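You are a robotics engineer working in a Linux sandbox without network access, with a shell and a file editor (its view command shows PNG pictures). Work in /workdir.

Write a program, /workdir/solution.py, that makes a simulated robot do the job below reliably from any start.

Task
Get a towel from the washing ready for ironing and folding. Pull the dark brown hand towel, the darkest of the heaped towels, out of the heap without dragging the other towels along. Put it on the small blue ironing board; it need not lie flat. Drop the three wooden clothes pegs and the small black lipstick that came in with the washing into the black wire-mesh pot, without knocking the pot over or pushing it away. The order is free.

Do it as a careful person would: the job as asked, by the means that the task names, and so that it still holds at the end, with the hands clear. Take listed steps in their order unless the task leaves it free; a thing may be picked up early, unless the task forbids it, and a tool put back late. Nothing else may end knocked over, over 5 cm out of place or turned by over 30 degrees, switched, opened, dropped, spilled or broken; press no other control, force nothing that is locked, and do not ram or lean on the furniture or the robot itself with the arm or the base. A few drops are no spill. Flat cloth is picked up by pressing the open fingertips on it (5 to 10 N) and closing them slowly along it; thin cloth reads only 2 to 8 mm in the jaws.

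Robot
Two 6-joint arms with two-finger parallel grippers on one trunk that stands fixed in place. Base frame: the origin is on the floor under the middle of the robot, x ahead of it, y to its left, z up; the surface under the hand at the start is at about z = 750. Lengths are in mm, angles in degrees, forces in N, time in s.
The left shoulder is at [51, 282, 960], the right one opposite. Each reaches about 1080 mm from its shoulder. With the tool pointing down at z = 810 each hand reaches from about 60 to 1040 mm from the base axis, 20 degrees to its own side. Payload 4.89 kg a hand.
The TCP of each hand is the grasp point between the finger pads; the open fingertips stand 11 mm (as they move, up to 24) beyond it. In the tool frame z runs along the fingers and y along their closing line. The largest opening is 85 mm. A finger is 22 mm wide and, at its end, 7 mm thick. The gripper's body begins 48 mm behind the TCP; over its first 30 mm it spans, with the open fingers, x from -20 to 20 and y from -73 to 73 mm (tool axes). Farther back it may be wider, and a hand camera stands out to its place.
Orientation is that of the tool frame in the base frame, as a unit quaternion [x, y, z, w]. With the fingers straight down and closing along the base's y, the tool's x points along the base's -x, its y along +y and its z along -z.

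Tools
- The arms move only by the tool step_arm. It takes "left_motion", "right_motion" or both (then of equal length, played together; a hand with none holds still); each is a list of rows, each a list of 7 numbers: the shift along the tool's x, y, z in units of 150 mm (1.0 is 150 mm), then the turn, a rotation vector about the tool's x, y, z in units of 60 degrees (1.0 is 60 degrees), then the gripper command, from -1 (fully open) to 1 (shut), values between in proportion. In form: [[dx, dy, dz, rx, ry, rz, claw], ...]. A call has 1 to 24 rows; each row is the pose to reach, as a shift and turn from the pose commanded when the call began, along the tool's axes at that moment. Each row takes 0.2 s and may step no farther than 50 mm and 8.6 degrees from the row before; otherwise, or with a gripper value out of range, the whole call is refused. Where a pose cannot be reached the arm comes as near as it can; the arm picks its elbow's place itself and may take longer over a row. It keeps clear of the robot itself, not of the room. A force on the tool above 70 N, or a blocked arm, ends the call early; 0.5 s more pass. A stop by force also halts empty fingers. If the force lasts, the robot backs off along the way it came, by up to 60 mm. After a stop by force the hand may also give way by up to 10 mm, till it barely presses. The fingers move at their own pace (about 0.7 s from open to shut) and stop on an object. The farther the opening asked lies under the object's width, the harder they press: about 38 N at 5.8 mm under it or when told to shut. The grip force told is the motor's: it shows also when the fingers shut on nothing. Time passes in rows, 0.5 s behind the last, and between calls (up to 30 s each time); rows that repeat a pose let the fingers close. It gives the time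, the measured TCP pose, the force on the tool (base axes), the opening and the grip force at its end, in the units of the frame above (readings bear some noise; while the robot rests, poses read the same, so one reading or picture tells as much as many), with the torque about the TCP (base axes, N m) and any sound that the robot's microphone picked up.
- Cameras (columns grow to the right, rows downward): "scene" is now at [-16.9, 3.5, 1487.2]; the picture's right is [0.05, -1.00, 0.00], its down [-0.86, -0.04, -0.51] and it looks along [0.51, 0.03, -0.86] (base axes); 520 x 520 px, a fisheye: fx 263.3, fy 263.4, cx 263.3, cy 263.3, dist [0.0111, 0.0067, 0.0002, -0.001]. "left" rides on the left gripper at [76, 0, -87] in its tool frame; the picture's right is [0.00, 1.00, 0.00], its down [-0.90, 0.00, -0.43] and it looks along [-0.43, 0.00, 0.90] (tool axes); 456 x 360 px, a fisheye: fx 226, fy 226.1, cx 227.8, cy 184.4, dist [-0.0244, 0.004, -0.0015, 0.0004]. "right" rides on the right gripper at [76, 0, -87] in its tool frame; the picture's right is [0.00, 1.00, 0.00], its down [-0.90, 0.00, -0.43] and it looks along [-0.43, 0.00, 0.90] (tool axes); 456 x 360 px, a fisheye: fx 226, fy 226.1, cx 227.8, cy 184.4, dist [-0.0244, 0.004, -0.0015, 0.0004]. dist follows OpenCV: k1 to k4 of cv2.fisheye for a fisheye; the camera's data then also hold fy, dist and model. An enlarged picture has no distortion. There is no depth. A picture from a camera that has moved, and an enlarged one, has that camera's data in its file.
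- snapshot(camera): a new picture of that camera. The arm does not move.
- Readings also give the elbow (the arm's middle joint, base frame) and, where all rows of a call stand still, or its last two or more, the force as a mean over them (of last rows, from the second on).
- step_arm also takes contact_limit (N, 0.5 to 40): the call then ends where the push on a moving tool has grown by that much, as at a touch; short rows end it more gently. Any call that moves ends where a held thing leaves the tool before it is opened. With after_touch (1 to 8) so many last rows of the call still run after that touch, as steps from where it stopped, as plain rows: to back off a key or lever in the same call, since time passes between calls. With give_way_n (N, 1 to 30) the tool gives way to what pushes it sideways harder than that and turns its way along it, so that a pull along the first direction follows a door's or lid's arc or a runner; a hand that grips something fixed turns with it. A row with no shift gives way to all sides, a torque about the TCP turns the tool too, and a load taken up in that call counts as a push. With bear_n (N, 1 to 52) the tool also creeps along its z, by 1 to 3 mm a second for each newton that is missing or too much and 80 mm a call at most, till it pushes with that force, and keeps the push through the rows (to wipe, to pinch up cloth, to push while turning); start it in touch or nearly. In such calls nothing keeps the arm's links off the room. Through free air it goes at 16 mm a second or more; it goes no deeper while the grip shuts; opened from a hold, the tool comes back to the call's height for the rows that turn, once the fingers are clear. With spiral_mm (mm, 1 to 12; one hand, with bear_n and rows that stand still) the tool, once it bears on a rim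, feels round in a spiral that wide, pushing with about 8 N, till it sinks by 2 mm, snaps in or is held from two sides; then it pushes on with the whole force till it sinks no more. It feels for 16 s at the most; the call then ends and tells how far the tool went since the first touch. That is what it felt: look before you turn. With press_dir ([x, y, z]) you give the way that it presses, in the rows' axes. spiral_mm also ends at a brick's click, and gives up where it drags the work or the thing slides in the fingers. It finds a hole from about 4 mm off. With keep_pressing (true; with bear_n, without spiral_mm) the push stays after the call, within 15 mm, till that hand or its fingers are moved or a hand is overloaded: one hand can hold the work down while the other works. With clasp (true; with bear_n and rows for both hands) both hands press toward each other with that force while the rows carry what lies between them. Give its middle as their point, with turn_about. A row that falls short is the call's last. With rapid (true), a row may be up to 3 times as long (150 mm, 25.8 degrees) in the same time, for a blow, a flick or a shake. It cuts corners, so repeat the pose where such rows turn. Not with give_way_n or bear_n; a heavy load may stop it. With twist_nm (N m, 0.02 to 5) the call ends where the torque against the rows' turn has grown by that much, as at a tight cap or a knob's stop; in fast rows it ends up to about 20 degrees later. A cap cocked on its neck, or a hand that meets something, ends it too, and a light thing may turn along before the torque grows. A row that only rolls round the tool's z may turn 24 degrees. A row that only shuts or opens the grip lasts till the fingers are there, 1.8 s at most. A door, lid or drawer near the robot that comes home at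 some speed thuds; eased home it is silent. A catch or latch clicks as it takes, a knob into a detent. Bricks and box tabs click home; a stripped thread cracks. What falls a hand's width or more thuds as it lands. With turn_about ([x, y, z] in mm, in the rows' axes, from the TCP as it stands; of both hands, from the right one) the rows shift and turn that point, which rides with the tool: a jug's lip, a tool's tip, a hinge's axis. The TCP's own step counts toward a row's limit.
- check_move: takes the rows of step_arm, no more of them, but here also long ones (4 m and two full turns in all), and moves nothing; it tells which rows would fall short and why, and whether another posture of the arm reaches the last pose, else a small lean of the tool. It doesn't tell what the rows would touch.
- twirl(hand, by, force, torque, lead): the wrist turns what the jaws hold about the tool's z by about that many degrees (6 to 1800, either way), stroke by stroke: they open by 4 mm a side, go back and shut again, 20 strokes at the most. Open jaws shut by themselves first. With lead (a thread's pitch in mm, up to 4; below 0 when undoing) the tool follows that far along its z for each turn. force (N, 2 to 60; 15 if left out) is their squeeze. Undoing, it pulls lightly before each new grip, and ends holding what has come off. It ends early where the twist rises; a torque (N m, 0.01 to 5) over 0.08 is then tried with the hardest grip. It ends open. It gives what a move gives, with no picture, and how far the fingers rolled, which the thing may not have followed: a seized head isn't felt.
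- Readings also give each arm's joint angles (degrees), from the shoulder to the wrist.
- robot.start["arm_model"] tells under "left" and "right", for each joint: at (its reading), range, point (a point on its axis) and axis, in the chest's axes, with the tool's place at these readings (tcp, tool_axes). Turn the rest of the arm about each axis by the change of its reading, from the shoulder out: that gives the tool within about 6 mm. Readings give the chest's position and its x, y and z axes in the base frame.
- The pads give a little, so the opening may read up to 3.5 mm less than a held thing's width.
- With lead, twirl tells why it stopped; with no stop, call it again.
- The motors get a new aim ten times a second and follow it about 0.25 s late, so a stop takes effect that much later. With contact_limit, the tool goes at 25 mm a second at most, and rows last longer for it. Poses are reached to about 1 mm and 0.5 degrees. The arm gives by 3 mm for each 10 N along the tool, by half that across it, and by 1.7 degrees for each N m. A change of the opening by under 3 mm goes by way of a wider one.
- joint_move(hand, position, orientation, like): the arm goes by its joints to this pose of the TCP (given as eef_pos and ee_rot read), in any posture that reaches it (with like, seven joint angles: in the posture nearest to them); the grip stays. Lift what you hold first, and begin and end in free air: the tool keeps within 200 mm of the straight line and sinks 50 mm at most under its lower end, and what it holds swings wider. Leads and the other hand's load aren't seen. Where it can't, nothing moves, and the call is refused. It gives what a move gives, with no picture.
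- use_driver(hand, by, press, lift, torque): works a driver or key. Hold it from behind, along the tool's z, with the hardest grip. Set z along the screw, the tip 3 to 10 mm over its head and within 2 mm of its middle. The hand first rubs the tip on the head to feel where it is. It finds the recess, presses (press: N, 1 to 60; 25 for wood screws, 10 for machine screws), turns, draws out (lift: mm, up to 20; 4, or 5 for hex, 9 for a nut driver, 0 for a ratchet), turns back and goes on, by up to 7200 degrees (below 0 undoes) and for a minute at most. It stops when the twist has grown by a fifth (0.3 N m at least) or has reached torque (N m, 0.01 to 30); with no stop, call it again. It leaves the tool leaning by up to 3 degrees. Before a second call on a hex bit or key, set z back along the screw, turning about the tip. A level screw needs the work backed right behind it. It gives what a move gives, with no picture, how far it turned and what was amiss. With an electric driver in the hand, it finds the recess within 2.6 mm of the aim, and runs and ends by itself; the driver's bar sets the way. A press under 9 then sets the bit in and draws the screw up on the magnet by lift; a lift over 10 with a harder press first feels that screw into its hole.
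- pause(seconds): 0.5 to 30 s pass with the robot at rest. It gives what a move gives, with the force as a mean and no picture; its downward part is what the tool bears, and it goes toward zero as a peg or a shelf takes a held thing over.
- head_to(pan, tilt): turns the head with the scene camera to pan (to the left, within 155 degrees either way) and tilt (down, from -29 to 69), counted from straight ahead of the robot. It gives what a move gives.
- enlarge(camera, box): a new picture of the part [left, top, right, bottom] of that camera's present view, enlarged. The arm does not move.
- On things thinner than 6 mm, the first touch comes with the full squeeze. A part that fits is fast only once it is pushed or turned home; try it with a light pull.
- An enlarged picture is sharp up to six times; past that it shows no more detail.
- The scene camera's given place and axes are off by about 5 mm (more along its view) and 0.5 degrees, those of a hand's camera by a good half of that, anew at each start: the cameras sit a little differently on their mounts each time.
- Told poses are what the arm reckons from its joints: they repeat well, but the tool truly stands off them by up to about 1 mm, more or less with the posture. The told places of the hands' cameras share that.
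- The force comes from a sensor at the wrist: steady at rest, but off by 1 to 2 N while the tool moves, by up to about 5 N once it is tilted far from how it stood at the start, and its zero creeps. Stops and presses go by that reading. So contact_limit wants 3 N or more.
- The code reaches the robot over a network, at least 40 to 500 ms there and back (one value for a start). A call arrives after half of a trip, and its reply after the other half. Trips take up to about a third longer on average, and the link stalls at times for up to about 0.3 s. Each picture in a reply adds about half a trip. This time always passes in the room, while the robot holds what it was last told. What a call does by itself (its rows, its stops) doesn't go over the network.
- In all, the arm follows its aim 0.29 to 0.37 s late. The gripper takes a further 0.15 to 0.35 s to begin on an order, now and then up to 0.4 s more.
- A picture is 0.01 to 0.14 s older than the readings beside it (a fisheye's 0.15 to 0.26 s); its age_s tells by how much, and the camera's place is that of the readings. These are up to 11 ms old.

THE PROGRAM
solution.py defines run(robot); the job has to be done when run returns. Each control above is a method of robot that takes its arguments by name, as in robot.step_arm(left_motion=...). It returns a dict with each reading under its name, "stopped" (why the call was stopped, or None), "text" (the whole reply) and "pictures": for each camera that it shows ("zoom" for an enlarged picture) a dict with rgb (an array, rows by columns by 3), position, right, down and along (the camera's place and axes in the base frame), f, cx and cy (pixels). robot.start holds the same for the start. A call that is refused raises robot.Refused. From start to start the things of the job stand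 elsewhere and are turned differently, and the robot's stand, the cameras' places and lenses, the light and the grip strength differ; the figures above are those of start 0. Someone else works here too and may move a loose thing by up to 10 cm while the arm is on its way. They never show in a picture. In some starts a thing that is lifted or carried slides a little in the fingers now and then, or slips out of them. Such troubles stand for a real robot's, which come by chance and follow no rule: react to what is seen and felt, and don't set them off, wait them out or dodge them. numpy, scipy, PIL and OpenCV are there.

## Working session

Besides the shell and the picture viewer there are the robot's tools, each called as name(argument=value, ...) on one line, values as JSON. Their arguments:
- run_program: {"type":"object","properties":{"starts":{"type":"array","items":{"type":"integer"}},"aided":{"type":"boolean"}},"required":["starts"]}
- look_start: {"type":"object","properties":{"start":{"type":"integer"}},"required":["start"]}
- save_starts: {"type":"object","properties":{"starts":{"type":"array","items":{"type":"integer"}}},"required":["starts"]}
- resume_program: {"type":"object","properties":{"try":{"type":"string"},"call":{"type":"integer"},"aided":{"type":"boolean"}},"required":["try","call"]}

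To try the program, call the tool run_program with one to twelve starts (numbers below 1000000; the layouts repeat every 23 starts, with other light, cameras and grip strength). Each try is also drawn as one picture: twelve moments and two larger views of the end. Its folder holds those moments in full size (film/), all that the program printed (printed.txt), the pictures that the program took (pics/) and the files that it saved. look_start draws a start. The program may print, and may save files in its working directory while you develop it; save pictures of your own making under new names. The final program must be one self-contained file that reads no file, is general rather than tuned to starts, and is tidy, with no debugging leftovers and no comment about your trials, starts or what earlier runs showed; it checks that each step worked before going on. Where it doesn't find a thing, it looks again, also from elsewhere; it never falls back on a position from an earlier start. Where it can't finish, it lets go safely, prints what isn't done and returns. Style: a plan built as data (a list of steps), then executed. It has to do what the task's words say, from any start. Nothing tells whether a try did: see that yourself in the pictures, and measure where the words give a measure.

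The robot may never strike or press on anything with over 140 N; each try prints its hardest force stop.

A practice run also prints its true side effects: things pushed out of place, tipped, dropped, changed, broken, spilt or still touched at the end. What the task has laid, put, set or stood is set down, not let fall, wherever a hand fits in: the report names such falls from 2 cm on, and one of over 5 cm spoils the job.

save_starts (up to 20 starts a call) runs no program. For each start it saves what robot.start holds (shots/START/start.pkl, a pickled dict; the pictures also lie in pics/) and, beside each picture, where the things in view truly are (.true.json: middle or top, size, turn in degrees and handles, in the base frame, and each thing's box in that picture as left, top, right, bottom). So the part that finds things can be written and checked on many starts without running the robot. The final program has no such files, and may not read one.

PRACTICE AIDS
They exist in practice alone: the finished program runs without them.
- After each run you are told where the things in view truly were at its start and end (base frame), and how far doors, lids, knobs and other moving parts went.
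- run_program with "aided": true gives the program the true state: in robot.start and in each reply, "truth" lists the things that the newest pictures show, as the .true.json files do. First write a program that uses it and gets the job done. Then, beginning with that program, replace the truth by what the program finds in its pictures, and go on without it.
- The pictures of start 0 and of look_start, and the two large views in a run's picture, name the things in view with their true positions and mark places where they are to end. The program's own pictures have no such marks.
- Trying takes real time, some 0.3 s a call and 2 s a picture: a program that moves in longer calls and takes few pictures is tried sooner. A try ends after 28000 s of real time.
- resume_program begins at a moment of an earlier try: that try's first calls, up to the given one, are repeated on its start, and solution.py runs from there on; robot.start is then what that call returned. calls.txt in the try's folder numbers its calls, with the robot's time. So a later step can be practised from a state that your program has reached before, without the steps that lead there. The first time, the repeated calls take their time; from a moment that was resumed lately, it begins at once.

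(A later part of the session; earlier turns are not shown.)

run_program(starts=[223,224,225,226,227,228,229,230,231,232,233,234])

```text
start 223: the program ran to its end; ended at 223 s after 137 calls; force stops 0; side effects: none; picture: runs/022_start223/film.png
truly, at the start (base frame, mm): dark brown hand towel middle [888.0, -501.0, 763.0], its own corners [[971.0, -634.0, 753.0], [686.0, -534.0, 754.0], [736.0, -584.0, 754.0], [949.0, -659.0, 759.0]], 27% lying open; table ironing board top [870.0, -40.0, 800.0], turned -90.0 degrees; clothes peg middle [523.0, 49.0, 755.0], turned 62.0 degrees; pen pot middle [482.0, 344.0, 799.0], turned -17.0 degrees; clothes peg middle [550.0, -73.0, 755.0], turned 41.0 degrees; clothes peg middle [431.0, 84.0, 755.0], turned 160.0 degrees; black lipstick middle [663.0, 297.0, 757.0], turned -5.0 degrees; slate grey hand towel middle [766.0, -573.0, 816.0], its own corners [[920.0, -529.0, 837.0], [568.0, -546.0, 735.0], [609.0, -687.0, 819.0], [939.0, -715.0, 753.0]], 26% lying open; clothes peg jaw middle [550.0, -83.0, 755.0], turned to -0.0 degrees (shut 0.0, open 17.0); clothes peg jaw middle [527.0, 40.0, 755.0], turned to -0.0 degrees (shut 0.0, open 17.0); cream trolley middle [888.0, 575.0, 1132.0], turned -90.0 degrees
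truly, at the end (base frame, mm): dark brown hand towel middle [876.0, -54.0, 827.0], its own corners [[906.0, -161.0, 803.0], [743.0, -86.0, 804.0], [746.0, -68.0, 811.0], [927.0, -196.0, 806.0]], 19% lying open; table ironing board top [870.0, -40.0, 800.0], turned -90.0 degrees; clothes peg middle [486.0, 344.0, 781.0], turned -103.0 degrees; pen pot middle [482.0, 344.0, 799.0], turned -17.0 degrees; clothes peg middle [485.0, 345.0, 771.0], turned -86.0 degrees; clothes peg middle [461.0, 345.0, 789.0], turned -104.0 degrees; black lipstick middle [475.0, 337.0, 791.0], turned -81.0 degrees; clothes peg jaw middle [479.0, 351.0, 783.0], turned to -0.0 degrees (shut 0.0, open 17.0); clothes peg jaw middle [460.0, 340.0, 782.0], turned to -0.0 degrees (shut 0.0, open 17.0); clothes peg jaw middle [477.0, 350.0, 772.0], turned to -0.0 degrees (shut 0.0, open 17.0); clear box lid middle [453.0, -838.0, 833.0], turned to -0.0 degrees (shut 0.0, open 100.0); black brush case middle [458.0, -760.0, 788.0], turned -90.0 degrees; grey make-up box middle [458.0, -824.0, 786.0], turned -90.0 degrees
truly, parts that move: clothes peg jaw turns from 0 (shut) to 17 (open) degrees: -0 at the start, -0 to -0 on the way, -0 at the end; clothes peg jaw turns from 0 (shut) to 17 (open) degrees: -0 at the start, -0 to -0 on the way, -0 at the end; clear box lid turns from 0 (shut) to 100 (open) degrees: -0 at the start, -0 to -0 on the way, -0 at the end; clothes peg jaw turns from 0 (shut) to 17 (open) degrees: -0 at the start, -0 to -0 on the way, -0 at the end; clothes peg jaw turns from 0 (shut) to 17 (open) degrees: -0 at the start, -0 to -0 on the way, -0 at the end; top white drawer unit drawer slides from 0 (shut) to 475 (open) mm: 0 at the start, 0 to 0 on the way, 0 at the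 end; second white drawer unit drawer slides from 0 (shut) to 475 (open) mm: -0 at the start, -0 to -0 on the way, -0 at the end; clothes peg jaw turns from 0 (shut) to 17 (open) degrees: -0 at the start, -0 to -0 on the way, -0 at the end
Setback in the step to drop lipstick 1 of 1 into the pot: the fingers did not come down on the counter beside it.
The job is done.

start 224: the program ran to its end; ended at 257 s after 127 calls; force stops 0; side effects: none; picture: runs/022_start224/film.png
truly, at the start (base frame, mm): dark brown hand towel middle [888.0, -501.0, 763.0], its own corners [[971.0, -634.0, 753.0], [686.0, -534.0, 754.0], [736.0, -584.0, 754.0], [949.0, -659.0, 759.0]], 27% lying open; table ironing board top [870.0, -40.0, 800.0], turned -90.0 degrees; clothes peg middle [452.0, -140.0, 755.0], turned 43.0 degrees; pen pot middle [442.0, 230.0, 799.0], turned -91.0 degrees; clothes peg middle [592.0, 348.0, 755.0], turned -63.0 degrees; clothes peg middle [439.0, 15.0, 755.0], turned 156.0 degrees; black lipstick middle [423.0, 388.0, 757.0], turned -20.0 degrees; clothes peg jaw middle [454.0, -150.0, 755.0], turned to -0.0 degrees (shut 0.0, open 17.0); clothes peg jaw middle [583.0, 349.0, 755.0], turned to -0.0 degrees (shut 0.0, open 17.0); clothes peg jaw middle [447.0, 19.0, 755.0], turned to -0.0 degrees (shut 0.0, open 17.0)
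truly, at the end (base frame, mm): dark brown hand towel middle [876.0, -64.0, 831.0], its own corners [[828.0, -105.0, 803.0], [777.0, -183.0, 804.0], [790.0, -127.0, 816.0], [914.0, -149.0, 811.0]], 18% lying open; clothes peg middle [441.0, 224.0, 770.0], turned 163.0 degrees; pen pot middle [442.0, 228.0, 799.0], turned -91.0 degrees; clothes peg middle [454.0, 234.0, 781.0], turned 127.0 degrees; clothes peg middle [447.0, 203.0, 789.0], turned -76.0 degrees; black lipstick middle [427.0, 231.0, 777.0], turned -98.0 degrees; clothes peg jaw middle [457.0, 236.0, 789.0], turned to -0.0 degrees (shut 0.0, open 17.0); clear box lid middle [453.0, -838.0, 833.0], turned to -0.0 degrees (shut 0.0, open 100.0); black brush case middle [458.0, -760.0, 788.0], turned -90.0 degrees; clothes peg jaw middle [445.0, 211.0, 785.0], turned to -0.0 degrees (shut 0.0, open 17.0); clothes peg jaw middle [448.0, 230.0, 772.0], turned to -0.0 degrees (shut 0.0, open 17.0); grey make-up box middle [458.0, -824.0, 786.0], turned -90.0 degrees
truly, parts that move: clothes peg jaw turns from 0 (shut) to 17 (open) degrees: -0 at the start, -0 to -0 on the way, -0 at the end; clothes peg jaw turns from 0 (shut) to 17 (open) degrees: -0 at the start, -0 to -0 on the way, -0 at the end; clothes peg jaw turns from 0 (shut) to 17 (open) degrees: -0 at the start, -0 to -0 on the way, -0 at the end; clear box lid turns from 0 (shut) to 100 (open) degrees: -0 at the start, -0 to -0 on the way, -0 at the end; clothes peg jaw turns from 0 (shut) to 17 (open) degrees: -0 at the start, -0 to -0 on the way, -0 at the end; top white drawer unit drawer slides from 0 (shut) to 475 (open) mm: 0 at the start, 0 to 0 on the way, 0 at the end; second white drawer unit drawer slides from 0 (shut) to 475 (open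) mm: -0 at the start, -0 to -0 on the way, -0 at the end; third white drawer unit drawer slides from 0 (shut) to 475 (open) mm: 0 at the start, 0 to 0 on the way, 0 at the end
The job is done.

start 225: the program ran to its end; ended at 224 s after 128 calls; force stops 0; side effects: none; picture: runs/022_start225/film.png
truly, at the start (base frame, mm): dark brown hand towel middle [838.0, -401.0, 763.0], its own corners [[921.0, -534.0, 753.0], [636.0, -434.0, 754.0], [686.0, -483.0, 754.0], [900.0, -559.0, 759.0]], 27% lying open; table ironing board top [820.0, 60.0, 800.0], turned -90.0 degrees; clothes peg middle [596.0, 213.0, 755.0], turned 38.0 degrees; pen pot middle [677.0, 449.0, 799.0], turned 101.0 degrees; clothes peg middle [572.0, 108.0, 755.0], turned -160.0 degrees; clothes peg middle [476.0, 70.0, 755.0], turned 22.0 degrees; black lipstick middle [533.0, 415.0, 757.0], turned -7.0 degrees; cream trolley middle [838.0, 675.0, 1132.0], turned -90.0 degrees; clothes peg jaw middle [473.0, 61.0, 755.0], turned to -0.0 degrees (shut 0.0, open 17.0); trolley castor middle [657.0, 583.0, 778.0], turned to 0.0 degrees (shut 0.0, open 360.0); trolley wheel middle [652.0, 583.0, 765.0], turned to 0.0 degrees (shut 0.0, open 360.0); clothes peg jaw middle [575.0, 117.0, 755.0], turned to -0.0 degrees (shut 0.0, open 17.0)
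truly, at the end (base frame, mm): dark brown hand towel middle [831.0, 45.0, 827.0], its own corners [[867.0, -65.0, 803.0], [703.0, 23.0, 804.0], [676.0, 50.0, 804.0], [898.0, -120.0, 804.0]], 20% lying open; table ironing board top [820.0, 60.0, 800.0], turned -90.0 degrees; clothes peg middle [672.0, 450.0, 791.0], turned -99.0 degrees; pen pot middle [677.0, 449.0, 799.0], turned 101.0 degrees; clothes peg middle [677.0, 451.0, 766.0], turned 166.0 degrees; clothes peg middle [686.0, 448.0, 782.0], turned -101.0 degrees; black lipstick middle [692.0, 441.0, 791.0], turned -118.0 degrees; clear box lid middle [403.0, -738.0, 833.0], turned to -0.0 degrees (shut 0.0, open 100.0); black brush case middle [408.0, -660.0, 788.0], turned -90.0 degrees; grey make-up box middle [408.0, -724.0, 786.0], turned -90.0 degrees; clear storage box middle [405.0, -738.0, 790.0], turned -90.0 degrees; face towel carton middle [411.0, -802.0, 789.0], turned -90.0 degrees; clothes peg jaw middle [672.0, 458.0, 786.0], turned to -0.0 degrees (shut 0.0, open 17.0)
truly, parts that move: clothes peg jaw turns from 0 (shut) to 17 (open) degrees: -0 at the start, -0 to -0 on the way, -0 at the end; trolley castor turns from 0 (shut) to 360 (open) degrees: 0 at the start, 0 to 0 on the way, 0 at the end; trolley wheel turns from 0 (shut) to 360 (open) degrees: 0 at the start, 0 to 0 on the way, 0 at the end; clothes peg jaw turns from 0 (shut) to 17 (open) degrees: -0 at the start, -0 to -0 on the way, -0 at the end; clear box lid turns from 0 (shut) to 100 (open) degrees: -0 at the start, -0 to -0 on the way, -0 at the end; clothes peg jaw turns from 0 (shut) to 17 (open) degrees: -0 at the start, -0 to -0 on the way, -0 at the end; top white drawer unit drawer slides from 0 (shut) to 475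 (open) mm: 0 at the start, 0 to 0 on the way, 0 at the end; second white drawer unit drawer slides from 0 (shut) to 475 (open) mm: -0 at the start, -0 to -0 on the way, -0 at the end
The job is done.

start 226: the program ran to its end; ended at 231 s after 128 calls; force stops 0; side effects: none; picture: runs/022_start226/film.png
truly, at the start (base frame, mm): dark brown hand towel middle [838.0, -451.0, 763.0], its own corners [[921.0, -584.0, 753.0], [636.0, -484.0, 754.0], [686.0, -534.0, 754.0], [899.0, -609.0, 759.0]], 27% lying open; table ironing board top [820.0, 10.0, 800.0], turned -90.0 degrees; clothes peg middle [586.0, -82.0, 755.0], turned 165.0 degrees; pen pot middle [383.0, 401.0, 799.0], turned -178.0 degrees; clothes peg middle [408.0, 140.0, 755.0], turned -117.0 degrees; clothes peg middle [419.0, -135.0, 755.0], turned -6.0 degrees; black lipstick middle [462.0, 324.0, 757.0], turned -151.0 degrees; clothes peg jaw middle [413.0, -141.0, 755.0], turned to -0.0 degrees (shut 0.0, open 17.0); clothes peg jaw middle [404.0, 149.0, 755.0], turned to -0.0 degrees (shut 0.0, open 17.0); clothes peg jaw middle [593.0, -76.0, 755.0], turned to -0.0 degrees (shut 0.0, open 17.0); table ironing board middle [820.0, 60.0, 775.0], turned -90.0 degrees; trolley castor middle [657.0, 533.0, 778.0], turned to 0.0 degrees (shut 0.0, open 360.0); trolley wheel middle [652.0, 533.0, 765.0], turned to 0.0 degrees (shut 0.0, open 360.0); cream trolley middle [838.0, 625.0, 1132.0], turned -90.0 degrees
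truly, at the end (base frame, mm): dark brown hand towel middle [832.0, -24.0, 842.0], its own corners [[841.0, -25.0, 803.0], [730.0, -129.0, 804.0], [782.0, -126.0, 846.0], [867.0, -103.0, 804.0]], 16% lying open; clothes peg middle [380.0, 400.0, 782.0], turned 92.0 degrees; pen pot middle [383.0, 401.0, 799.0], turned -178.0 degrees; clothes peg middle [381.0, 401.0, 794.0], turned 84.0 degrees; clothes peg middle [381.0, 401.0, 773.0], turned -72.0 degrees; black lipstick middle [380.0, 395.0, 804.0], turned 88.0 degrees; clear box lid middle [403.0, -788.0, 833.0], turned to -0.0 degrees (shut 0.0, open 100.0); clothes peg jaw middle [388.0, 395.0, 793.0], turned to -0.0 degrees (shut 0.0, open 17.0); black brush case middle [408.0, -710.0, 788.0], turned -90.0 degrees; clothes peg jaw middle [388.0, 395.0, 782.0], turned to -0.0 degrees (shut 0.0, open 17.0); clothes peg jaw middle [379.0, 408.0, 767.0], turned to -0.0 degrees (shut 0.0, open 17.0); grey make-up box middle [408.0, -774.0, 786.0], turned -90.0 degrees; clear storage box middle [405.0, -788.0, 790.0], turned -90.0 degrees
truly, parts that move: clothes peg jaw turns from 0 (shut) to 17 (open) degrees: -0 at the start, -0 to -0 on the way, -0 at the end; clothes peg jaw turns from 0 (shut) to 17 (open) degrees: -0 at the start, -0 to -0 on the way, -0 at the end; clothes peg jaw turns from 0 (shut) to 17 (open) degrees: -0 at the start, -0 to -0 on the way, -0 at the end; trolley castor turns from 0 (shut) to 360 (open) degrees: 0 at the start, 0 to 0 on the way, 0 at the end; trolley wheel turns from 0 (shut) to 360 (open) degrees: 0 at the start, 0 to 0 on the way, 0 at the end; clear box lid turns from 0 (shut) to 100 (open) degrees: -0 at the start, -0 to -0 on the way, -0 at the end; top white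 drawer unit drawer slides from 0 (shut) to 475 (open) mm: 0 at the start, 0 to 0 on the way, 0 at the end; second white drawer unit drawer slides from 0 (shut) to 475 (open) mm: -0 at the start, -0 to -0 on the way, -0 at the end
The job is done.

start 227: the program ran to its end; ended at 250 s after 128 calls; force stops 0; side effects: none; picture: runs/022_start227/film.png
truly, at the start (base frame, mm): dark brown hand towel middle [938.0, -401.0, 763.0], its own corners [[1021.0, -534.0, 753.0], [736.0, -434.0, 754.0], [786.0, -483.0, 754.0], [1000.0, -559.0, 759.0]], 27% lying open; table ironing board top [920.0, 60.0, 800.0], turned -90.0 degrees; clothes peg middle [511.0, -72.0, 755.0], turned 13.0 degrees; pen pot middle [490.0, 224.0, 799.0], turned 77.0 degrees; clothes peg middle [630.0, 29.0, 755.0], turned -106.0 degrees; clothes peg middle [694.0, 229.0, 755.0], turned -14.0 degrees; black lipstick middle [501.0, 330.0, 757.0], turned 56.0 degrees; clothes peg jaw middle [508.0, -81.0, 755.0], turned to -0.0 degrees (shut 0.0, open 17.0); clothes peg jaw middle [625.0, 36.0, 755.0], turned to -0.0 degrees (shut 0.0, open 17.0); trolley castor middle [757.0, 583.0, 778.0], turned to 0.0 degrees (shut 0.0, open 360.0); clothes peg jaw middle [687.0, 223.0, 755.0], turned to -0.0 degrees (shut 0.0, open 17.0); trolley wheel middle [752.0, 583.0, 765.0], turned to 0.0 degrees (shut 0.0, open 360.0); cream trolley middle [938.0, 675.0, 1132.0], turned -90.0 degrees
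truly, at the end (base frame, mm): dark brown hand towel middle [941.0, 39.0, 829.0], its own corners [[968.0, -99.0, 805.0], [851.0, -21.0, 804.0], [816.0, -2.0, 814.0], [1030.0, -123.0, 806.0]], 19% lying open; table ironing board top [920.0, 60.0, 800.0], turned -90.0 degrees; pen pot middle [490.0, 224.0, 799.0], turned 78.0 degrees; clothes peg middle [483.0, 222.0, 793.0], turned 101.0 degrees; clothes peg middle [495.0, 224.0, 781.0], turned -85.0 degrees; black lipstick middle [510.0, 213.0, 779.0], turned 61.0 degrees; clear box lid middle [503.0, -738.0, 833.0], turned to -0.0 degrees (shut 0.0, open 100.0); black brush case middle [508.0, -660.0, 788.0], turned -90.0 degrees; grey make-up box middle [508.0, -724.0, 786.0], turned -90.0 degrees; clothes peg jaw middle [492.0, 219.0, 790.0], turned to -0.0 degrees (shut 0.0, open 17.0); clothes peg jaw middle [487.0, 229.0, 783.0], turned to -0.0 degrees (shut 0.0, open 17.0); clear storage box middle [505.0, -738.0, 790.0], turned -90.0 degrees; clothes peg jaw middle [485.0, 230.0, 772.0], turned to -0.0 degrees (shut 0.0, open 17.0); face towel carton middle [511.0, -802.0, 789.0], turned -90.0 degrees
truly, parts that move: clothes peg jaw turns from 0 (shut) to 17 (open) degrees: -0 at the start, -0 to -0 on the way, -0 at the end; clothes peg jaw turns from 0 (shut) to 17 (open) degrees: -0 at the start, -0 to -0 on the way, -0 at the end; trolley castor turns from 0 (shut) to 360 (open) degrees: 0 at the start, 0 to 0 on the way, 0 at the end; clothes peg jaw turns from 0 (shut) to 17 (open) degrees: -0 at the start, -0 to -0 on the way, -0 at the end; trolley wheel turns from 0 (shut) to 360 (open) degrees: 0 at the start, 0 to 0 on the way, 0 at the end; clear box lid turns from 0 (shut) to 100 (open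) degrees: -0 at the start, -0 to -0 on the way, -0 at the end; clothes peg jaw turns from 0 (shut) to 17 (open) degrees: -0 at the start, -0 to -0 on the way, -0 at the end; top white drawer unit drawer slides from 0 (shut) to 475 (open) mm: 0 at the start, 0 to 0 on the way, 0 at the end
The job is done.

start 228: the program ran to its end; ended at 265 s after 130 calls; force stops 0; side effects: none; picture: runs/022_start228/film.png
truly, at the start (base frame, mm): dark brown hand towel middle [888.0, -501.0, 763.0], its own corners [[971.0, -634.0, 753.0], [686.0, -534.0, 754.0], [736.0, -584.0, 754.0], [949.0, -659.0, 759.0]], 27% lying open; table ironing board top [870.0, -40.0, 800.0], turned -90.0 degrees; clothes peg middle [438.0, -292.0, 755.0], turned 117.0 degrees; pen pot middle [475.0, 372.0, 799.0], turned 157.0 degrees; clothes peg middle [617.0, 78.0, 755.0], turned -168.0 degrees; clothes peg middle [555.0, 163.0, 755.0], turned 168.0 degrees; black lipstick middle [422.0, 189.0, 757.0], turned -161.0 degrees; clothes peg jaw middle [447.0, -293.0, 755.0], turned to -0.0 degrees (shut 0.0, open 17.0); clothes peg jaw middle [562.0, 170.0, 755.0], turned to -0.0 degrees (shut 0.0, open 17.0); clothes peg jaw middle [621.0, 87.0, 755.0], turned to -0.0 degrees (shut 0.0, open 17.0); top white drawer unit drawer middle [569.0, -120.0, 639.0], slid to 0.0 (shut 0.0, open 475.0)
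truly, at the end (base frame, mm): dark brown hand towel middle [899.0, -70.0, 832.0], its own corners [[899.0, -69.0, 803.0], [802.0, -182.0, 803.0], [849.0, -174.0, 826.0], [904.0, -137.0, 803.0]], 17% lying open; clothes peg middle [472.0, 371.0, 789.0], turned 96.0 degrees; pen pot middle [475.0, 372.0, 799.0], turned 157.0 degrees; clothes peg middle [472.0, 371.0, 778.0], turned 97.0 degrees; black lipstick middle [477.0, 366.0, 800.0], turned 99.0 degrees; clothes peg jaw middle [480.0, 366.0, 787.0], turned to -0.0 degrees (shut 0.0, open 17.0); clear box lid middle [453.0, -838.0, 833.0], turned to -0.0 degrees (shut 0.0, open 100.0); clothes peg jaw middle [472.0, 365.0, 767.0], turned to -0.0 degrees (shut 0.0, open 17.0); black brush case middle [458.0, -760.0, 788.0], turned -90.0 degrees; grey make-up box middle [458.0, -824.0, 786.0], turned -90.0 degrees
truly, parts that move: clothes peg jaw turns from 0 (shut) to 17 (open) degrees: -0 at the start, -0 to -0 on the way, -0 at the end; clothes peg jaw turns from 0 (shut) to 17 (open) degrees: -0 at the start, -0 to -0 on the way, -0 at the end; clothes peg jaw turns from 0 (shut) to 17 (open) degrees: -0 at the start, -0 to -0 on the way, -0 at the end; top white drawer unit drawer slides from 0 (shut) to 475 (open) mm: 0 at the start, 0 to 0 on the way, 0 at the end; clear box lid turns from 0 (shut) to 100 (open) degrees: -0 at the start, -0 to -0 on the way, -0 at the end; clothes peg jaw turns from 0 (shut) to 17 (open) degrees: -0 at the start, -0 to -0 on the way, -0 at the end; trolley castor turns from 0 (shut) to 360 (open) degrees: 0 at the start, 0 to 0 on the way, 0 at the end; trolley wheel turns from 0 (shut) to 360 (open) degrees: 0 at the start, 0 to 0 on the way, 0 at the end
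The job is done.

start 229: the program ran to its end; ended at 220 s after 131 calls; force stops 0; side effects: none; picture: runs/022_start229/film.png
truly, at the start (base frame, mm): dark brown hand towel middle [888.0, -451.0, 763.0], its own corners [[971.0, -584.0, 753.0], [686.0, -484.0, 754.0], [736.0, -534.0, 754.0], [949.0, -609.0, 759.0]], 27% lying open; table ironing board top [870.0, 10.0, 800.0], turned -90.0 degrees; clothes peg middle [521.0, 172.0, 755.0], turned 144.0 degrees; pen pot middle [430.0, 300.0, 799.0], turned 52.0 degrees; clothes peg middle [517.0, 271.0, 755.0], turned -67.0 degrees; clothes peg middle [540.0, -66.0, 755.0], turned 4.0 degrees; black lipstick middle [587.0, 226.0, 757.0], turned 95.0 degrees; clothes peg jaw middle [535.0, -74.0, 755.0], turned to -0.0 degrees (shut 0.0, open 17.0); clothes peg jaw middle [508.0, 273.0, 755.0], turned to -0.0 degrees (shut 0.0, open 17.0); clothes peg jaw middle [530.0, 175.0, 755.0], turned to -0.0 degrees (shut 0.0, open 17.0)
truly, at the end (base frame, mm): dark brown hand towel middle [888.0, 22.0, 826.0], its own corners [[926.0, -134.0, 804.0], [729.0, 21.0, 804.0], [780.0, -59.0, 814.0], [933.0, -101.0, 806.0]], 22% lying open; table ironing board top [870.0, 10.0, 800.0], turned -90.0 degrees; clothes peg middle [435.0, 301.0, 779.0], turned -83.0 degrees; pen pot middle [430.0, 300.0, 799.0], turned 52.0 degrees; clothes peg middle [425.0, 300.0, 789.0], turned 93.0 degrees; black lipstick middle [433.0, 293.0, 800.0], turned 83.0 degrees; clear box lid middle [453.0, -788.0, 833.0], turned to -0.0 degrees (shut 0.0, open 100.0); clothes peg jaw middle [433.0, 295.0, 787.0], turned to -0.0 degrees (shut 0.0, open 17.0); black brush case middle [458.0, -710.0, 788.0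], turned -90.0 degrees; clothes peg jaw middle [427.0, 305.0, 780.0], turned to -0.0 degrees (shut 0.0, open 17.0); clothes peg jaw middle [427.0, 307.0, 769.0], turned to -0.0 degrees (shut 0.0, open 17.0); grey make-up box middle [458.0, -774.0, 786.0], turned -90.0 degrees; clear storage box middle [455.0, -788.0, 790.0], turned -90.0 degrees
truly, parts that move: clothes peg jaw turns from 0 (shut) to 17 (open) degrees: -0 at the start, -0 to -0 on the way, -0 at the end; clothes peg jaw turns from 0 (shut) to 17 (open) degrees: -0 at the start, -0 to -0 on the way, -0 at the end; clothes peg jaw turns from 0 (shut) to 17 (open) degrees: -0 at the start, -0 to -0 on the way, -0 at the end; clear box lid turns from 0 (shut) to 100 (open) degrees: -0 at the start, -0 to -0 on the way, -0 at the end; clothes peg jaw turns from 0 (shut) to 17 (open) degrees: -0 at the start, -0 to -0 on the way, -0 at the end; top white drawer unit drawer slides from 0 (shut) to 475 (open) mm: 0 at the start, 0 to 0 on the way, 0 at the end; second white drawer unit drawer slides from 0 (shut) to 475 (open) mm: -0 at the start, -0 to -0 on the way, -0 at the end; third white drawer unit drawer slides from 0 (shut) to 475 (open) mm: 0 at the start, 0 to 0 on the way, 0 at the end
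The job is done.

start 230: the program ran to its end; ended at 279 s after 131 calls; force stops 0; side effects: none; picture: runs/022_start230/film.png
truly, at the start (base frame, mm): dark brown hand towel middle [838.0, -501.0, 763.0], its own corners [[921.0, -634.0, 753.0], [636.0, -534.0, 754.0], [686.0, -584.0, 754.0], [899.0, -659.0, 759.0]], 27% lying open; table ironing board top [820.0, -40.0, 800.0], turned -90.0 degrees; clothes peg middle [554.0, -149.0, 755.0], turned -133.0 degrees; pen pot middle [494.0, 240.0, 799.0], turned 124.0 degrees; clothes peg middle [402.0, 139.0, 755.0], turned 138.0 degrees; clothes peg middle [586.0, 59.0, 755.0], turned -159.0 degrees; black lipstick middle [397.0, -7.0, 757.0], turned -62.0 degrees; clothes peg jaw middle [589.0, 68.0, 755.0], turned to -0.0 degrees (shut 0.0, open 17.0); slate grey hand towel middle [716.0, -573.0, 816.0], its own corners [[870.0, -529.0, 837.0], [518.0, -546.0, 735.0], [559.0, -687.0, 819.0], [889.0, -715.0, 753.0]], 26% lying open; clothes peg jaw middle [552.0, -139.0, 755.0], turned to -0.0 degrees (shut 0.0, open 17.0); clothes peg jaw middle [411.0, 141.0, 755.0], turned to -0.0 degrees (shut 0.0, open 17.0)
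truly, at the end (base frame, mm): dark brown hand towel middle [833.0, -58.0, 827.0], its own corners [[889.0, -217.0, 804.0], [672.0, -89.0, 808.0], [677.0, -64.0, 816.0], [914.0, -191.0, 804.0]], 20% lying open; table ironing board top [820.0, -40.0, 800.0], turned -90.0 degrees; clothes peg middle [492.0, 239.0, 780.0], turned 93.0 degrees; pen pot middle [494.0, 240.0, 799.0], turned 124.0 degrees; clothes peg middle [483.0, 239.0, 786.0], turned -94.0 degrees; clothes peg middle [492.0, 241.0, 770.0], turned 76.0 degrees; black lipstick middle [507.0, 230.0, 789.0], turned -126.0 degrees; clothes peg jaw middle [480.0, 248.0, 783.0], turned to -0.0 degrees (shut 0.0, open 17.0); clear box lid middle [403.0, -838.0, 833.0], turned to -0.0 degrees (shut 0.0, open 100.0); clothes peg jaw middle [500.0, 234.0, 778.0], turned to -0.0 degrees (shut 0.0, open 17.0); cream trolley middle [838.0, 575.0, 1132.0], turned -90.0 degrees; black brush case middle [408.0, -760.0, 788.0], turned -90.0 degrees; clothes peg jaw middle [498.0, 234.0, 768.0], turned to -0.0 degrees (shut 0.0, open 17.0); slate grey hand towel middle [716.0, -563.0, 803.0], its own corners [[866.0, -501.0, 807.0], [518.0, -546.0, 735.0], [559.0, -687.0, 819.0], [883.0, -702.0, 753.0]], 26% lying open
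truly, parts that move: clothes peg jaw turns from 0 (shut) to 17 (open) degrees: -0 at the start, -0 to -0 on the way, -0 at the end; clothes peg jaw turns from 0 (shut) to 17 (open) degrees: -0 at the start, -0 to -0 on the way, -0 at the end; clothes peg jaw turns from 0 (shut) to 17 (open) degrees: -0 at the start, -0 to -0 on the way, -0 at the end; clear box lid turns from 0 (shut) to 100 (open) degrees: -0 at the start, -0 to -0 on the way, -0 at the end; clothes peg jaw turns from 0 (shut) to 17 (open) degrees: -0 at the start, -0 to -0 on the way, -0 at the end; top white drawer unit drawer slides from 0 (shut) to 475 (open) mm: 0 at the start, 0 to 0 on the way, 0 at the end; trolley castor turns from 0 (shut) to 360 (open) degrees: 0 at the start, 0 to 0 on the way, 0 at the end; second white drawer unit drawer slides from 0 (shut) to 475 (open) mm: -0 at the start, -0 to -0 on the way, -0 at the end
The job is done.

start 231: the program ran to its end; ended at 237 s after 129 calls; force stops 0; side effects: none; picture: runs/022_start231/film.png
truly, at the start (base frame, mm): dark brown hand towel middle [888.0, -501.0, 763.0], its own corners [[971.0, -634.0, 753.0], [686.0, -534.0, 754.0], [736.0, -584.0, 754.0], [949.0, -659.0, 759.0]], 27% lying open; table ironing board top [870.0, -40.0, 800.0], turned -90.0 degrees; clothes peg middle [527.0, -238.0, 755.0], turned 11.0 degrees; pen pot middle [529.0, 317.0, 799.0], turned 3.0 degrees; clothes peg middle [460.0, 130.0, 755.0], turned 69.0 degrees; clothes peg middle [569.0, -88.0, 755.0], turned -24.0 degrees; black lipstick middle [586.0, 208.0, 757.0], turned -124.0 degrees; clothes peg jaw middle [465.0, 122.0, 755.0], turned to -0.0 degrees (shut 0.0, open 17.0); clothes peg jaw middle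 [523.0, -246.0, 755.0], turned to -0.0 degrees (shut 0.0, open 17.0); clothes peg jaw middle [561.0, -93.0, 755.0], turned to -0.0 degrees (shut 0.0, open 17.0); slate grey hand towel middle [766.0, -573.0, 816.0], its own corners [[920.0, -529.0, 837.0], [568.0, -546.0, 735.0], [609.0, -687.0, 819.0], [939.0, -715.0, 753.0]], 26% lying open
truly, at the end (base frame, mm): dark brown hand towel middle [868.0, -57.0, 827.0], its own corners [[907.0, -165.0, 804.0], [721.0, -97.0, 804.0], [756.0, -101.0, 815.0], [935.0, -190.0, 814.0]], 21% lying open; table ironing board top [870.0, -40.0, 800.0], turned -90.0 degrees; pen pot middle [529.0, 317.0, 799.0], turned 3.0 degrees; clothes peg middle [531.0, 318.0, 791.0], turned -91.0 degrees; black lipstick middle [523.0, 311.0, 800.0], turned 89.0 degrees; clothes peg jaw middle [524.0, 323.0, 791.0], turned to -0.0 degrees (shut 0.0, open 17.0); clothes peg jaw middle [523.0, 324.0, 781.0], turned to -0.0 degrees (shut 0.0, open 17.0); clear box lid middle [453.0, -838.0, 833.0], turned to -0.0 degrees (shut 0.0, open 100.0); clothes peg jaw middle [525.0, 323.0, 769.0], turned to -0.0 degrees (shut 0.0, open 17.0); black brush case middle [458.0, -760.0, 788.0], turned -90.0 degrees; grey make-up box middle [458.0, -824.0, 786.0], turned -90.0 degrees
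truly, parts that move: clothes peg jaw turns from 0 (shut) to 17 (open) degrees: -0 at the start, -0 to -0 on the way, -0 at the end; clothes peg jaw turns from 0 (shut) to 17 (open) degrees: -0 at the start, -0 to -0 on the way, -0 at the end; clothes peg jaw turns from 0 (shut) to 17 (open) degrees: -0 at the start, -0 to -0 on the way, -0 at the end; clear box lid turns from 0 (shut) to 100 (open) degrees: -0 at the start, -0 to -0 on the way, -0 at the end; clothes peg jaw turns from 0 (shut) to 17 (open) degrees: -0 at the start, -0 to -0 on the way, -0 at the end; top white drawer unit drawer slides from 0 (shut) to 475 (open) mm: 0 at the start, 0 to 0 on the way, 0 at the end; second white drawer unit drawer slides from 0 (shut) to 475 (open) mm: -0 at the start, -0 to -0 on the way, -0 at the end; third white drawer unit drawer slides from 0 (shut) to 475 (open) mm: 0 at the start, 0 to 0 on the way, 0 at the end
The job is done.

start 232: the program ran to its end; ended at 213 s after 127 calls; force stops 0; side effects: none; picture: runs/022_start232/film.png
truly, at the start (base frame, mm): dark brown hand towel middle [838.0, -451.0, 763.0], its own corners [[921.0, -584.0, 753.0], [636.0, -484.0, 754.0], [686.0, -534.0, 754.0], [899.0, -609.0, 759.0]], 27% lying open; table ironing board top [820.0, 10.0, 800.0], turned -90.0 degrees; clothes peg middle [380.0, -138.0, 755.0], turned 42.0 degrees; pen pot middle [600.0, 344.0, 799.0], turned 168.0 degrees; clothes peg middle [579.0, 89.0, 755.0], turned -84.0 degrees; clothes peg middle [398.0, 141.0, 755.0], turned -150.0 degrees; black lipstick middle [496.0, 141.0, 757.0], turned 68.0 degrees; clothes peg jaw middle [381.0, -148.0, 755.0], turned to -0.0 degrees (shut 0.0, open 17.0); clothes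 peg jaw middle [570.0, 94.0, 755.0], turned to -0.0 degrees (shut 0.0, open 17.0); clothes peg jaw middle [399.0, 150.0, 755.0], turned to -0.0 degrees (shut 0.0, open 17.0); top white drawer unit drawer middle [519.0, -70.0, 639.0], slid to 0.0 (shut 0.0, open 475.0); table ironing board middle [820.0, 60.0, 775.0], turned -90.0 degrees
truly, at the end (base frame, mm): dark brown hand towel middle [828.0, -33.0, 837.0], its own corners [[811.0, -150.0, 804.0], [713.0, -12.0, 804.0], [729.0, -81.0, 815.0], [826.0, -91.0, 803.0]], 15% lying open; table ironing board top [820.0, 10.0, 800.0], turned -90.0 degrees; clothes peg middle [597.0, 344.0, 781.0], turned -109.0 degrees; pen pot middle [600.0, 344.0, 799.0], turned 168.0 degrees; clothes peg middle [598.0, 342.0, 792.0], turned -113.0 degrees; clothes peg middle [604.0, 346.0, 765.0], turned 123.0 degrees; black lipstick middle [585.0, 335.0, 798.0], turned -61.0 degrees; clear box lid middle [403.0, -788.0, 833.0], turned to -0.0 degrees (shut 0.0, open 100.0); clothes peg jaw middle [593.0, 349.0, 794.0], turned to -0.0 degrees (shut 0.0, open 17.0); black brush case middle [408.0, -710.0, 788.0], turned -90.0 degrees; clothes peg jaw middle [591.0, 352.0, 783.0], turned to -0.0 degrees (shut 0.0, open 17.0); clothes peg jaw middle [608.0, 340.0, 771.0], turned to -0.0 degrees (shut 0.0, open 17.0); grey make-up box middle [408.0, -774.0, 786.0], turned -90.0 degrees; clear storage box middle [405.0, -788.0, 790.0], turned -90.0 degrees
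truly, parts that move: clothes peg jaw turns from 0 (shut) to 17 (open) degrees: -0 at the start, -0 to -0 on the way, -0 at the end; clothes peg jaw turns from 0 (shut) to 17 (open) degrees: -0 at the start, -0 to -0 on the way, -0 at the end; clothes peg jaw turns from 0 (shut) to 17 (open) degrees: -0 at the start, -0 to -0 on the way, -0 at the end; top white drawer unit drawer slides from 0 (shut) to 475 (open) mm: 0 at the start, 0 to 0 on the way, 0 at the end; clear box lid turns from 0 (shut) to 100 (open) degrees: -0 at the start, -0 to -0 on the way, -0 at the end; second white drawer unit drawer slides from 0 (shut) to 475 (open) mm: -0 at the start, -0 to -0 on the way, -0 at the end; clothes peg jaw turns from 0 (shut) to 17 (open) degrees: -0 at the start, -0 to -0 on the way, -0 at the end; clothes peg jaw turns from 0 (shut) to 17 (open) degrees: -0 at the start, -0 to -0 on the way, -0 at the end
The job is done.

start 233: the program ran to its end; ended at 259 s after 126 calls; force stops 0; side effects: none; picture: runs/022_start233/film.png
truly, at the start (base frame, mm): dark brown hand towel middle [938.0, -451.0, 763.0], its own corners [[1021.0, -584.0, 753.0], [736.0, -484.0, 754.0], [786.0, -533.0, 754.0], [1000.0, -609.0, 759.0]], 27% lying open; table ironing board top [920.0, 10.0, 800.0], turned -90.0 degrees; clothes peg middle [710.0, -52.0, 755.0], turned 118.0 degrees; pen pot middle [647.0, 430.0, 799.0], turned 153.0 degrees; clothes peg middle [468.0, 139.0, 755.0], turned 17.0 degrees; clothes peg middle [474.0, 249.0, 755.0], turned 111.0 degrees; black lipstick middle [495.0, 79.0, 757.0], turned -90.0 degrees; trolley castor middle [757.0, 533.0, 778.0], turned to 0.0 degrees (shut 0.0, open 360.0); trolley wheel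 middle [752.0, 533.0, 765.0], turned to 0.0 degrees (shut 0.0, open 360.0); cream trolley middle [938.0, 625.0, 1132.0], turned -90.0 degrees; clothes peg jaw middle [483.0, 246.0, 755.0], turned to -0.0 degrees (shut 0.0, open 17.0); clothes peg jaw middle [719.0, -53.0, 755.0], turned to -0.0 degrees (shut 0.0, open 17.0); trolley castor middle [757.0, 717.0, 778.0], turned to 0.0 degrees (shut 0.0, open 360.0); trolley wheel middle [752.0, 717.0, 765.0], turned to 0.0 degrees (shut 0.0, open 360.0)
truly, at the end (base frame, mm): dark brown hand towel middle [930.0, 16.0, 836.0], its own corners [[890.0, -64.0, 804.0], [813.0, -28.0, 804.0], [902.0, -109.0, 839.0], [930.0, -43.0, 804.0]], 16% lying open; clothes peg middle [653.0, 428.0, 794.0], turned 83.0 degrees; pen pot middle [647.0, 430.0, 799.0], turned 153.0 degrees; clothes peg middle [637.0, 435.0, 776.0], turned 61.0 degrees; black lipstick middle [631.0, 428.0, 786.0], turned 98.0 degrees; clear box lid middle [503.0, -788.0, 833.0], turned to -0.0 degrees (shut 0.0, open 100.0); black brush case middle [508.0, -710.0, 788.0], turned -90.0 degrees; grey make-up box middle [508.0, -774.0, 786.0], turned -90.0 degrees; clothes peg jaw middle [658.0, 425.0, 787.0], turned to -0.0 degrees (shut 0.0, open 17.0); clothes peg jaw middle [640.0, 426.0, 776.0], turned to -0.0 degrees (shut 0.0, open 17.0); clear storage box middle [505.0, -788.0, 790.0], turned -90.0 degrees; clothes peg jaw middle [646.0, 436.0, 773.0], turned to -0.0 degrees (shut 0.0, open 17.0)
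truly, parts that move: trolley castor turns from 0 (shut) to 360 (open) degrees: 0 at the start, 0 to 0 on the way, 0 at the end; trolley wheel turns from 0 (shut) to 360 (open) degrees: 0 at the start, 0 to 0 on the way, 0 at the end; clothes peg jaw turns from 0 (shut) to 17 (open) degrees: -0 at the start, -0 to -0 on the way, -0 at the end; clothes peg jaw turns from 0 (shut) to 17 (open) degrees: -0 at the start, -0 to -0 on the way, -0 at the end; trolley castor turns from 0 (shut) to 360 (open) degrees: 0 at the start, 0 to 0 on the way, 0 at the end; trolley wheel turns from 0 (shut) to 360 (open) degrees: 0 at the start, 0 to 0 on the way, 0 at the end; clear box lid turns from 0 (shut) to 100 (open) degrees: -0 at the start, -0 to -0 on the way, -0 at the end; clothes peg jaw turns from 0 (shut) to 17 (open) degrees: -0 at the start, -0 to 2.2 on the way, -0 at the end
The job is done.

start 234: the program ran to its end; ended at 242 s after 128 calls; force stops 0; side effects: none; picture: runs/022_start234/film.png
truly, at the start (base frame, mm): dark brown hand towel middle [838.0, -451.0, 763.0], its own corners [[921.0, -584.0, 753.0], [636.0, -484.0, 754.0], [686.0, -534.0, 754.0], [899.0, -609.0, 759.0]], 27% lying open; table ironing board top [820.0, 10.0, 800.0], turned -90.0 degrees; clothes peg middle [386.0, 119.0, 755.0], turned -107.0 degrees; pen pot middle [445.0, 419.0, 799.0], turned -95.0 degrees; clothes peg middle [583.0, 87.0, 755.0], turned -156.0 degrees; clothes peg middle [529.0, 187.0, 755.0], turned -104.0 degrees; black lipstick middle [579.0, 336.0, 757.0], turned -94.0 degrees; cream trolley middle [838.0, 625.0, 1132.0], turned -90.0 degrees; trolley castor middle [657.0, 533.0, 778.0], turned to 0.0 degrees (shut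 0.0, open 360.0); clothes peg jaw middle [585.0, 96.0, 755.0], turned to -0.0 degrees (shut 0.0, open 17.0); trolley wheel middle [652.0, 533.0, 765.0], turned to 0.0 degrees (shut 0.0, open 360.0); clothes peg jaw middle [522.0, 194.0, 755.0], turned to -0.0 degrees (shut 0.0, open 17.0); table ironing board middle [820.0, 60.0, 775.0], turned -90.0 degrees; top white drawer unit drawer middle [519.0, -70.0, 639.0], slid to 0.0 (shut 0.0, open 475.0)
truly, at the end (base frame, mm): dark brown hand towel middle [831.0, 3.0, 832.0], its own corners [[833.0, -131.0, 804.0], [724.0, -81.0, 804.0], [728.0, -81.0, 811.0], [888.0, -117.0, 804.0]], 19% lying open; table ironing board top [820.0, 10.0, 800.0], turned -90.0 degrees; clothes peg middle [442.0, 418.0, 782.0], turned 92.0 degrees; pen pot middle [445.0, 419.0, 799.0], turned -95.0 degrees; clothes peg middle [440.0, 415.0, 770.0], turned 126.0 degrees; clothes peg middle [450.0, 420.0, 798.0], turned 129.0 degrees; black lipstick middle [428.0, 411.0, 775.0], turned 115.0 degrees; clear box lid middle [403.0, -788.0, 833.0], turned to -0.0 degrees (shut 0.0, open 100.0); clothes peg jaw middle [452.0, 418.0, 789.0], turned to -0.0 degrees (shut 0.0, open 17.0); clothes peg jaw middle [450.0, 414.0, 780.0], turned to -0.0 degrees (shut 0.0, open 17.0); black brush case middle [408.0, -710.0, 788.0], turned -90.0 degrees; clothes peg jaw middle [450.0, 416.0, 768.0], turned to -0.0 degrees (shut 0.0, open 17.0); grey make-up box middle [408.0, -774.0, 786.0], turned -90.0 degrees; clear storage box middle [405.0, -788.0, 790.0], turned -90.0 degrees
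truly, parts that move: trolley castor turns from 0 (shut) to 360 (open) degrees: 0 at the start, 0 to 0 on the way, 0 at the end; clothes peg jaw turns from 0 (shut) to 17 (open) degrees: -0 at the start, -0 to -0 on the way, -0 at the end; trolley wheel turns from 0 (shut) to 360 (open) degrees: 0 at the start, 0 to 0 on the way, 0 at the end; clothes peg jaw turns from 0 (shut) to 17 (open) degrees: -0 at the start, -0 to -0 on the way, -0 at the end; top white drawer unit drawer slides from 0 (shut) to 475 (open) mm: 0 at the start, 0 to 0 on the way, 0 at the end; clear box lid turns from 0 (shut) to 100 (open) degrees: -0 at the start, -0 to -0 on the way, -0 at the end; clothes peg jaw turns from 0 (shut) to 17 (open) degrees: -0 at the start, -0 to -0 on the way, -0 at the end; clothes peg jaw turns from 0 (shut) to 17 (open) degrees: -0 at the start, -0 to -0 on the way, -0 at the end
The job is done.
```

```bash
cd /workdir; cmp solution.py dev/main_022.py && echo "solution = main_022"; ls -d runs/022_* | wc -l; grep -H -v "The job is done" runs/022_*/printed.txt; cat dev/ends.py; python3 dev/ends.py 'runs/022_*'
```

```text
solution = main_022
12
runs/022_start223/printed.txt:Setback in the step to drop lipstick 1 of 1 into the pot: the fingers did not come down on the counter beside it.
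"""ends.py runs-glob : first and last scene picture of each try, cropped"""
import sys,glob,os,json
import numpy as np, cv2
from PIL import Image
ims=[]
for r in sorted(sum([glob.glob(p) for p in sys.argv[1:]],[])):
    fs=sorted(glob.glob(r+'/film/*.png'))
    row=[]
    for f in (fs[1],fs[-1]):
        im=np.array(Image.open(f).convert('RGB')); h,w=im.shape[:2]
        im=im[int(h*0.36):int(h*0.68),int(w*0.22):int(w*0.98)]
        im=cv2.resize(im,(400,170),interpolation=cv2.INTER_CUBIC).astype(float)
        im=(np.clip(im/np.percentile(im,97),0,1)**0.75*255).astype(np.uint8); row.append(im)
    im=np.ascontiguousarray(np.hstack(row)); cv2.putText(im,os.path.basename(r),(2,12),0,0.45,(255,255,0)); ims.append(im)
ims+=[np.zeros_like(ims[0])]*(len(ims)%2)
Image.fromarray(np.vstack([np.hstack(ims[i:i+2]) for i in range(0,len(ims),2)])).save('v/ends.png')
```

View /workdir/v/ends.png

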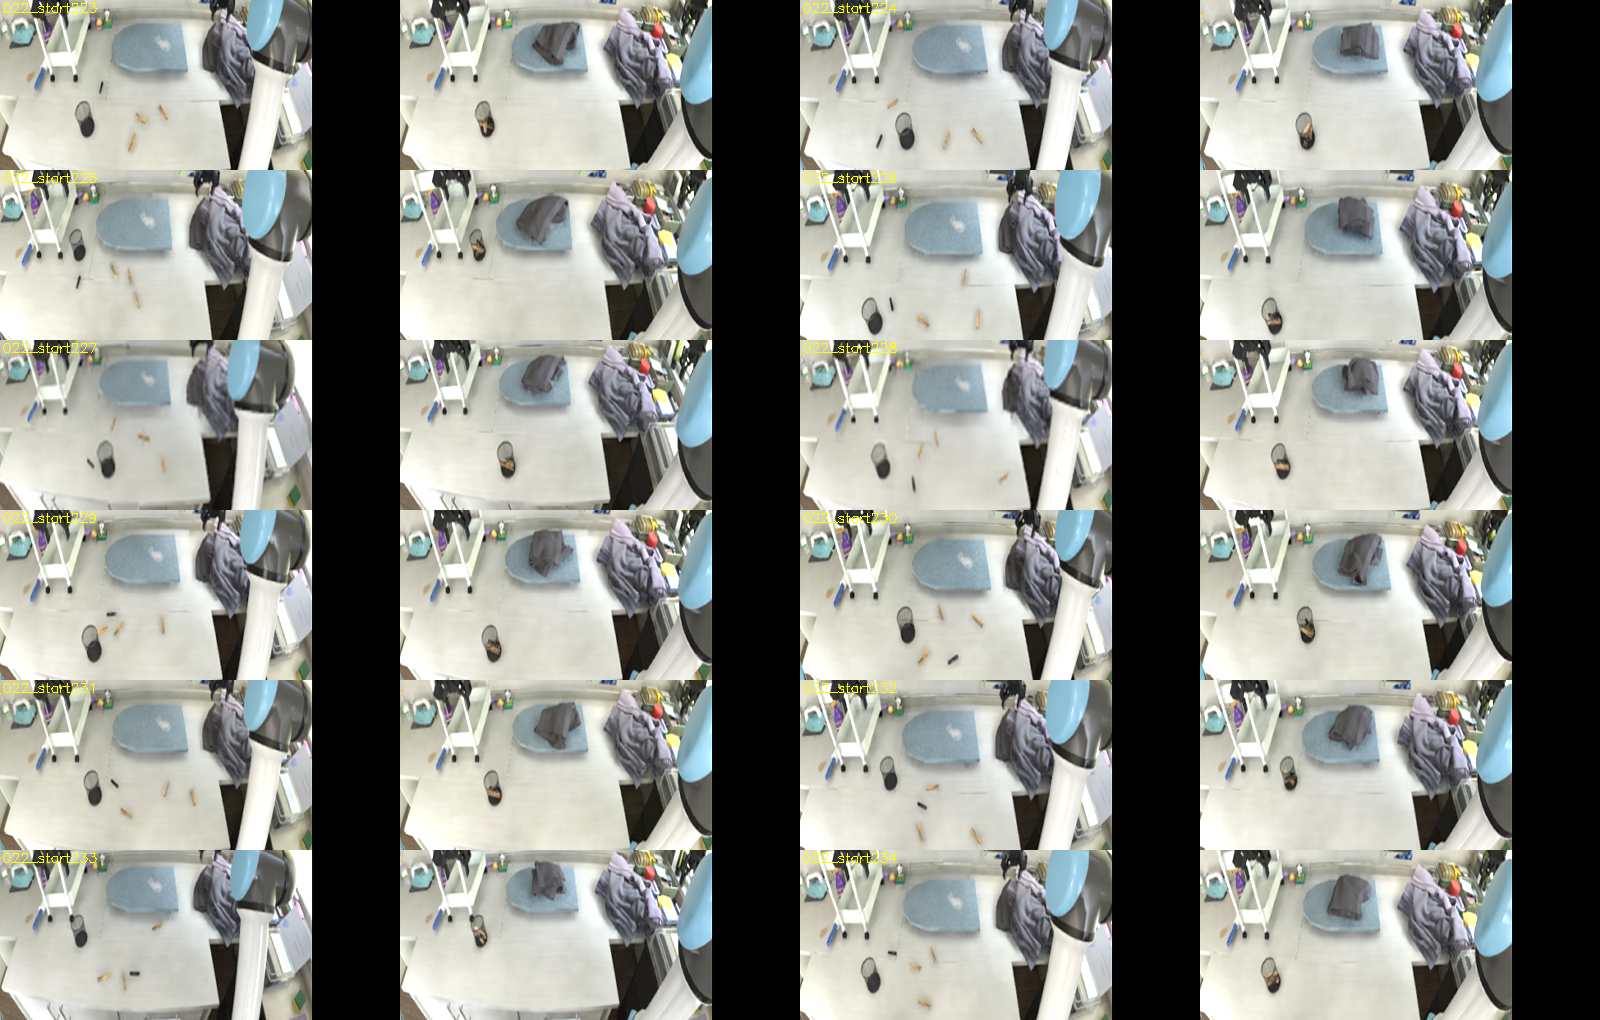

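```bash
cd /workdir; sed -n 66,92p runs/022_start223/calls.txt | cut -c1-220; ls runs/022_start223/pics | grep -E 'left.png' | tr '\n' ' '
```

```text
66 104.0 s step_arm
67 107.0 s step_arm
68 107.1 s snapshot
69 108.4 s step_arm
70 111.7 s step_arm
71 111.7 s snapshot
72 113.0 s step_arm
73 114.5 s step_arm
74 118.4 s step_arm
75 119.2 s step_arm
76 119.3 s snapshot
77 119.5 s enlarge
78 123.0 s step_arm
79 123.1 s snapshot
80 125.2 s step_arm
81 125.3 s snapshot
82 126.6 s step_arm
83 129.2 s step_arm
84 130.7 s step_arm
85 134.2 s step_arm
86 134.2 s snapshot
87 134.4 s enlarge
88 138.2 s step_arm
89 138.3 s snapshot
90 140.2 s step_arm
91 140.3 s snapshot
92 141.6 s step_arm
000_left.png 014_left.png 017_left.png 028_left.png 032_left.png 041_left.png 044_left.png 055_left.png 059_left.png 068_left.png 071_left.png 082_left.png 086_left.png 095_left.png 097_left.png 107_left.png 109_left.png 119_left.png 123_left.png 131_left.png 
```

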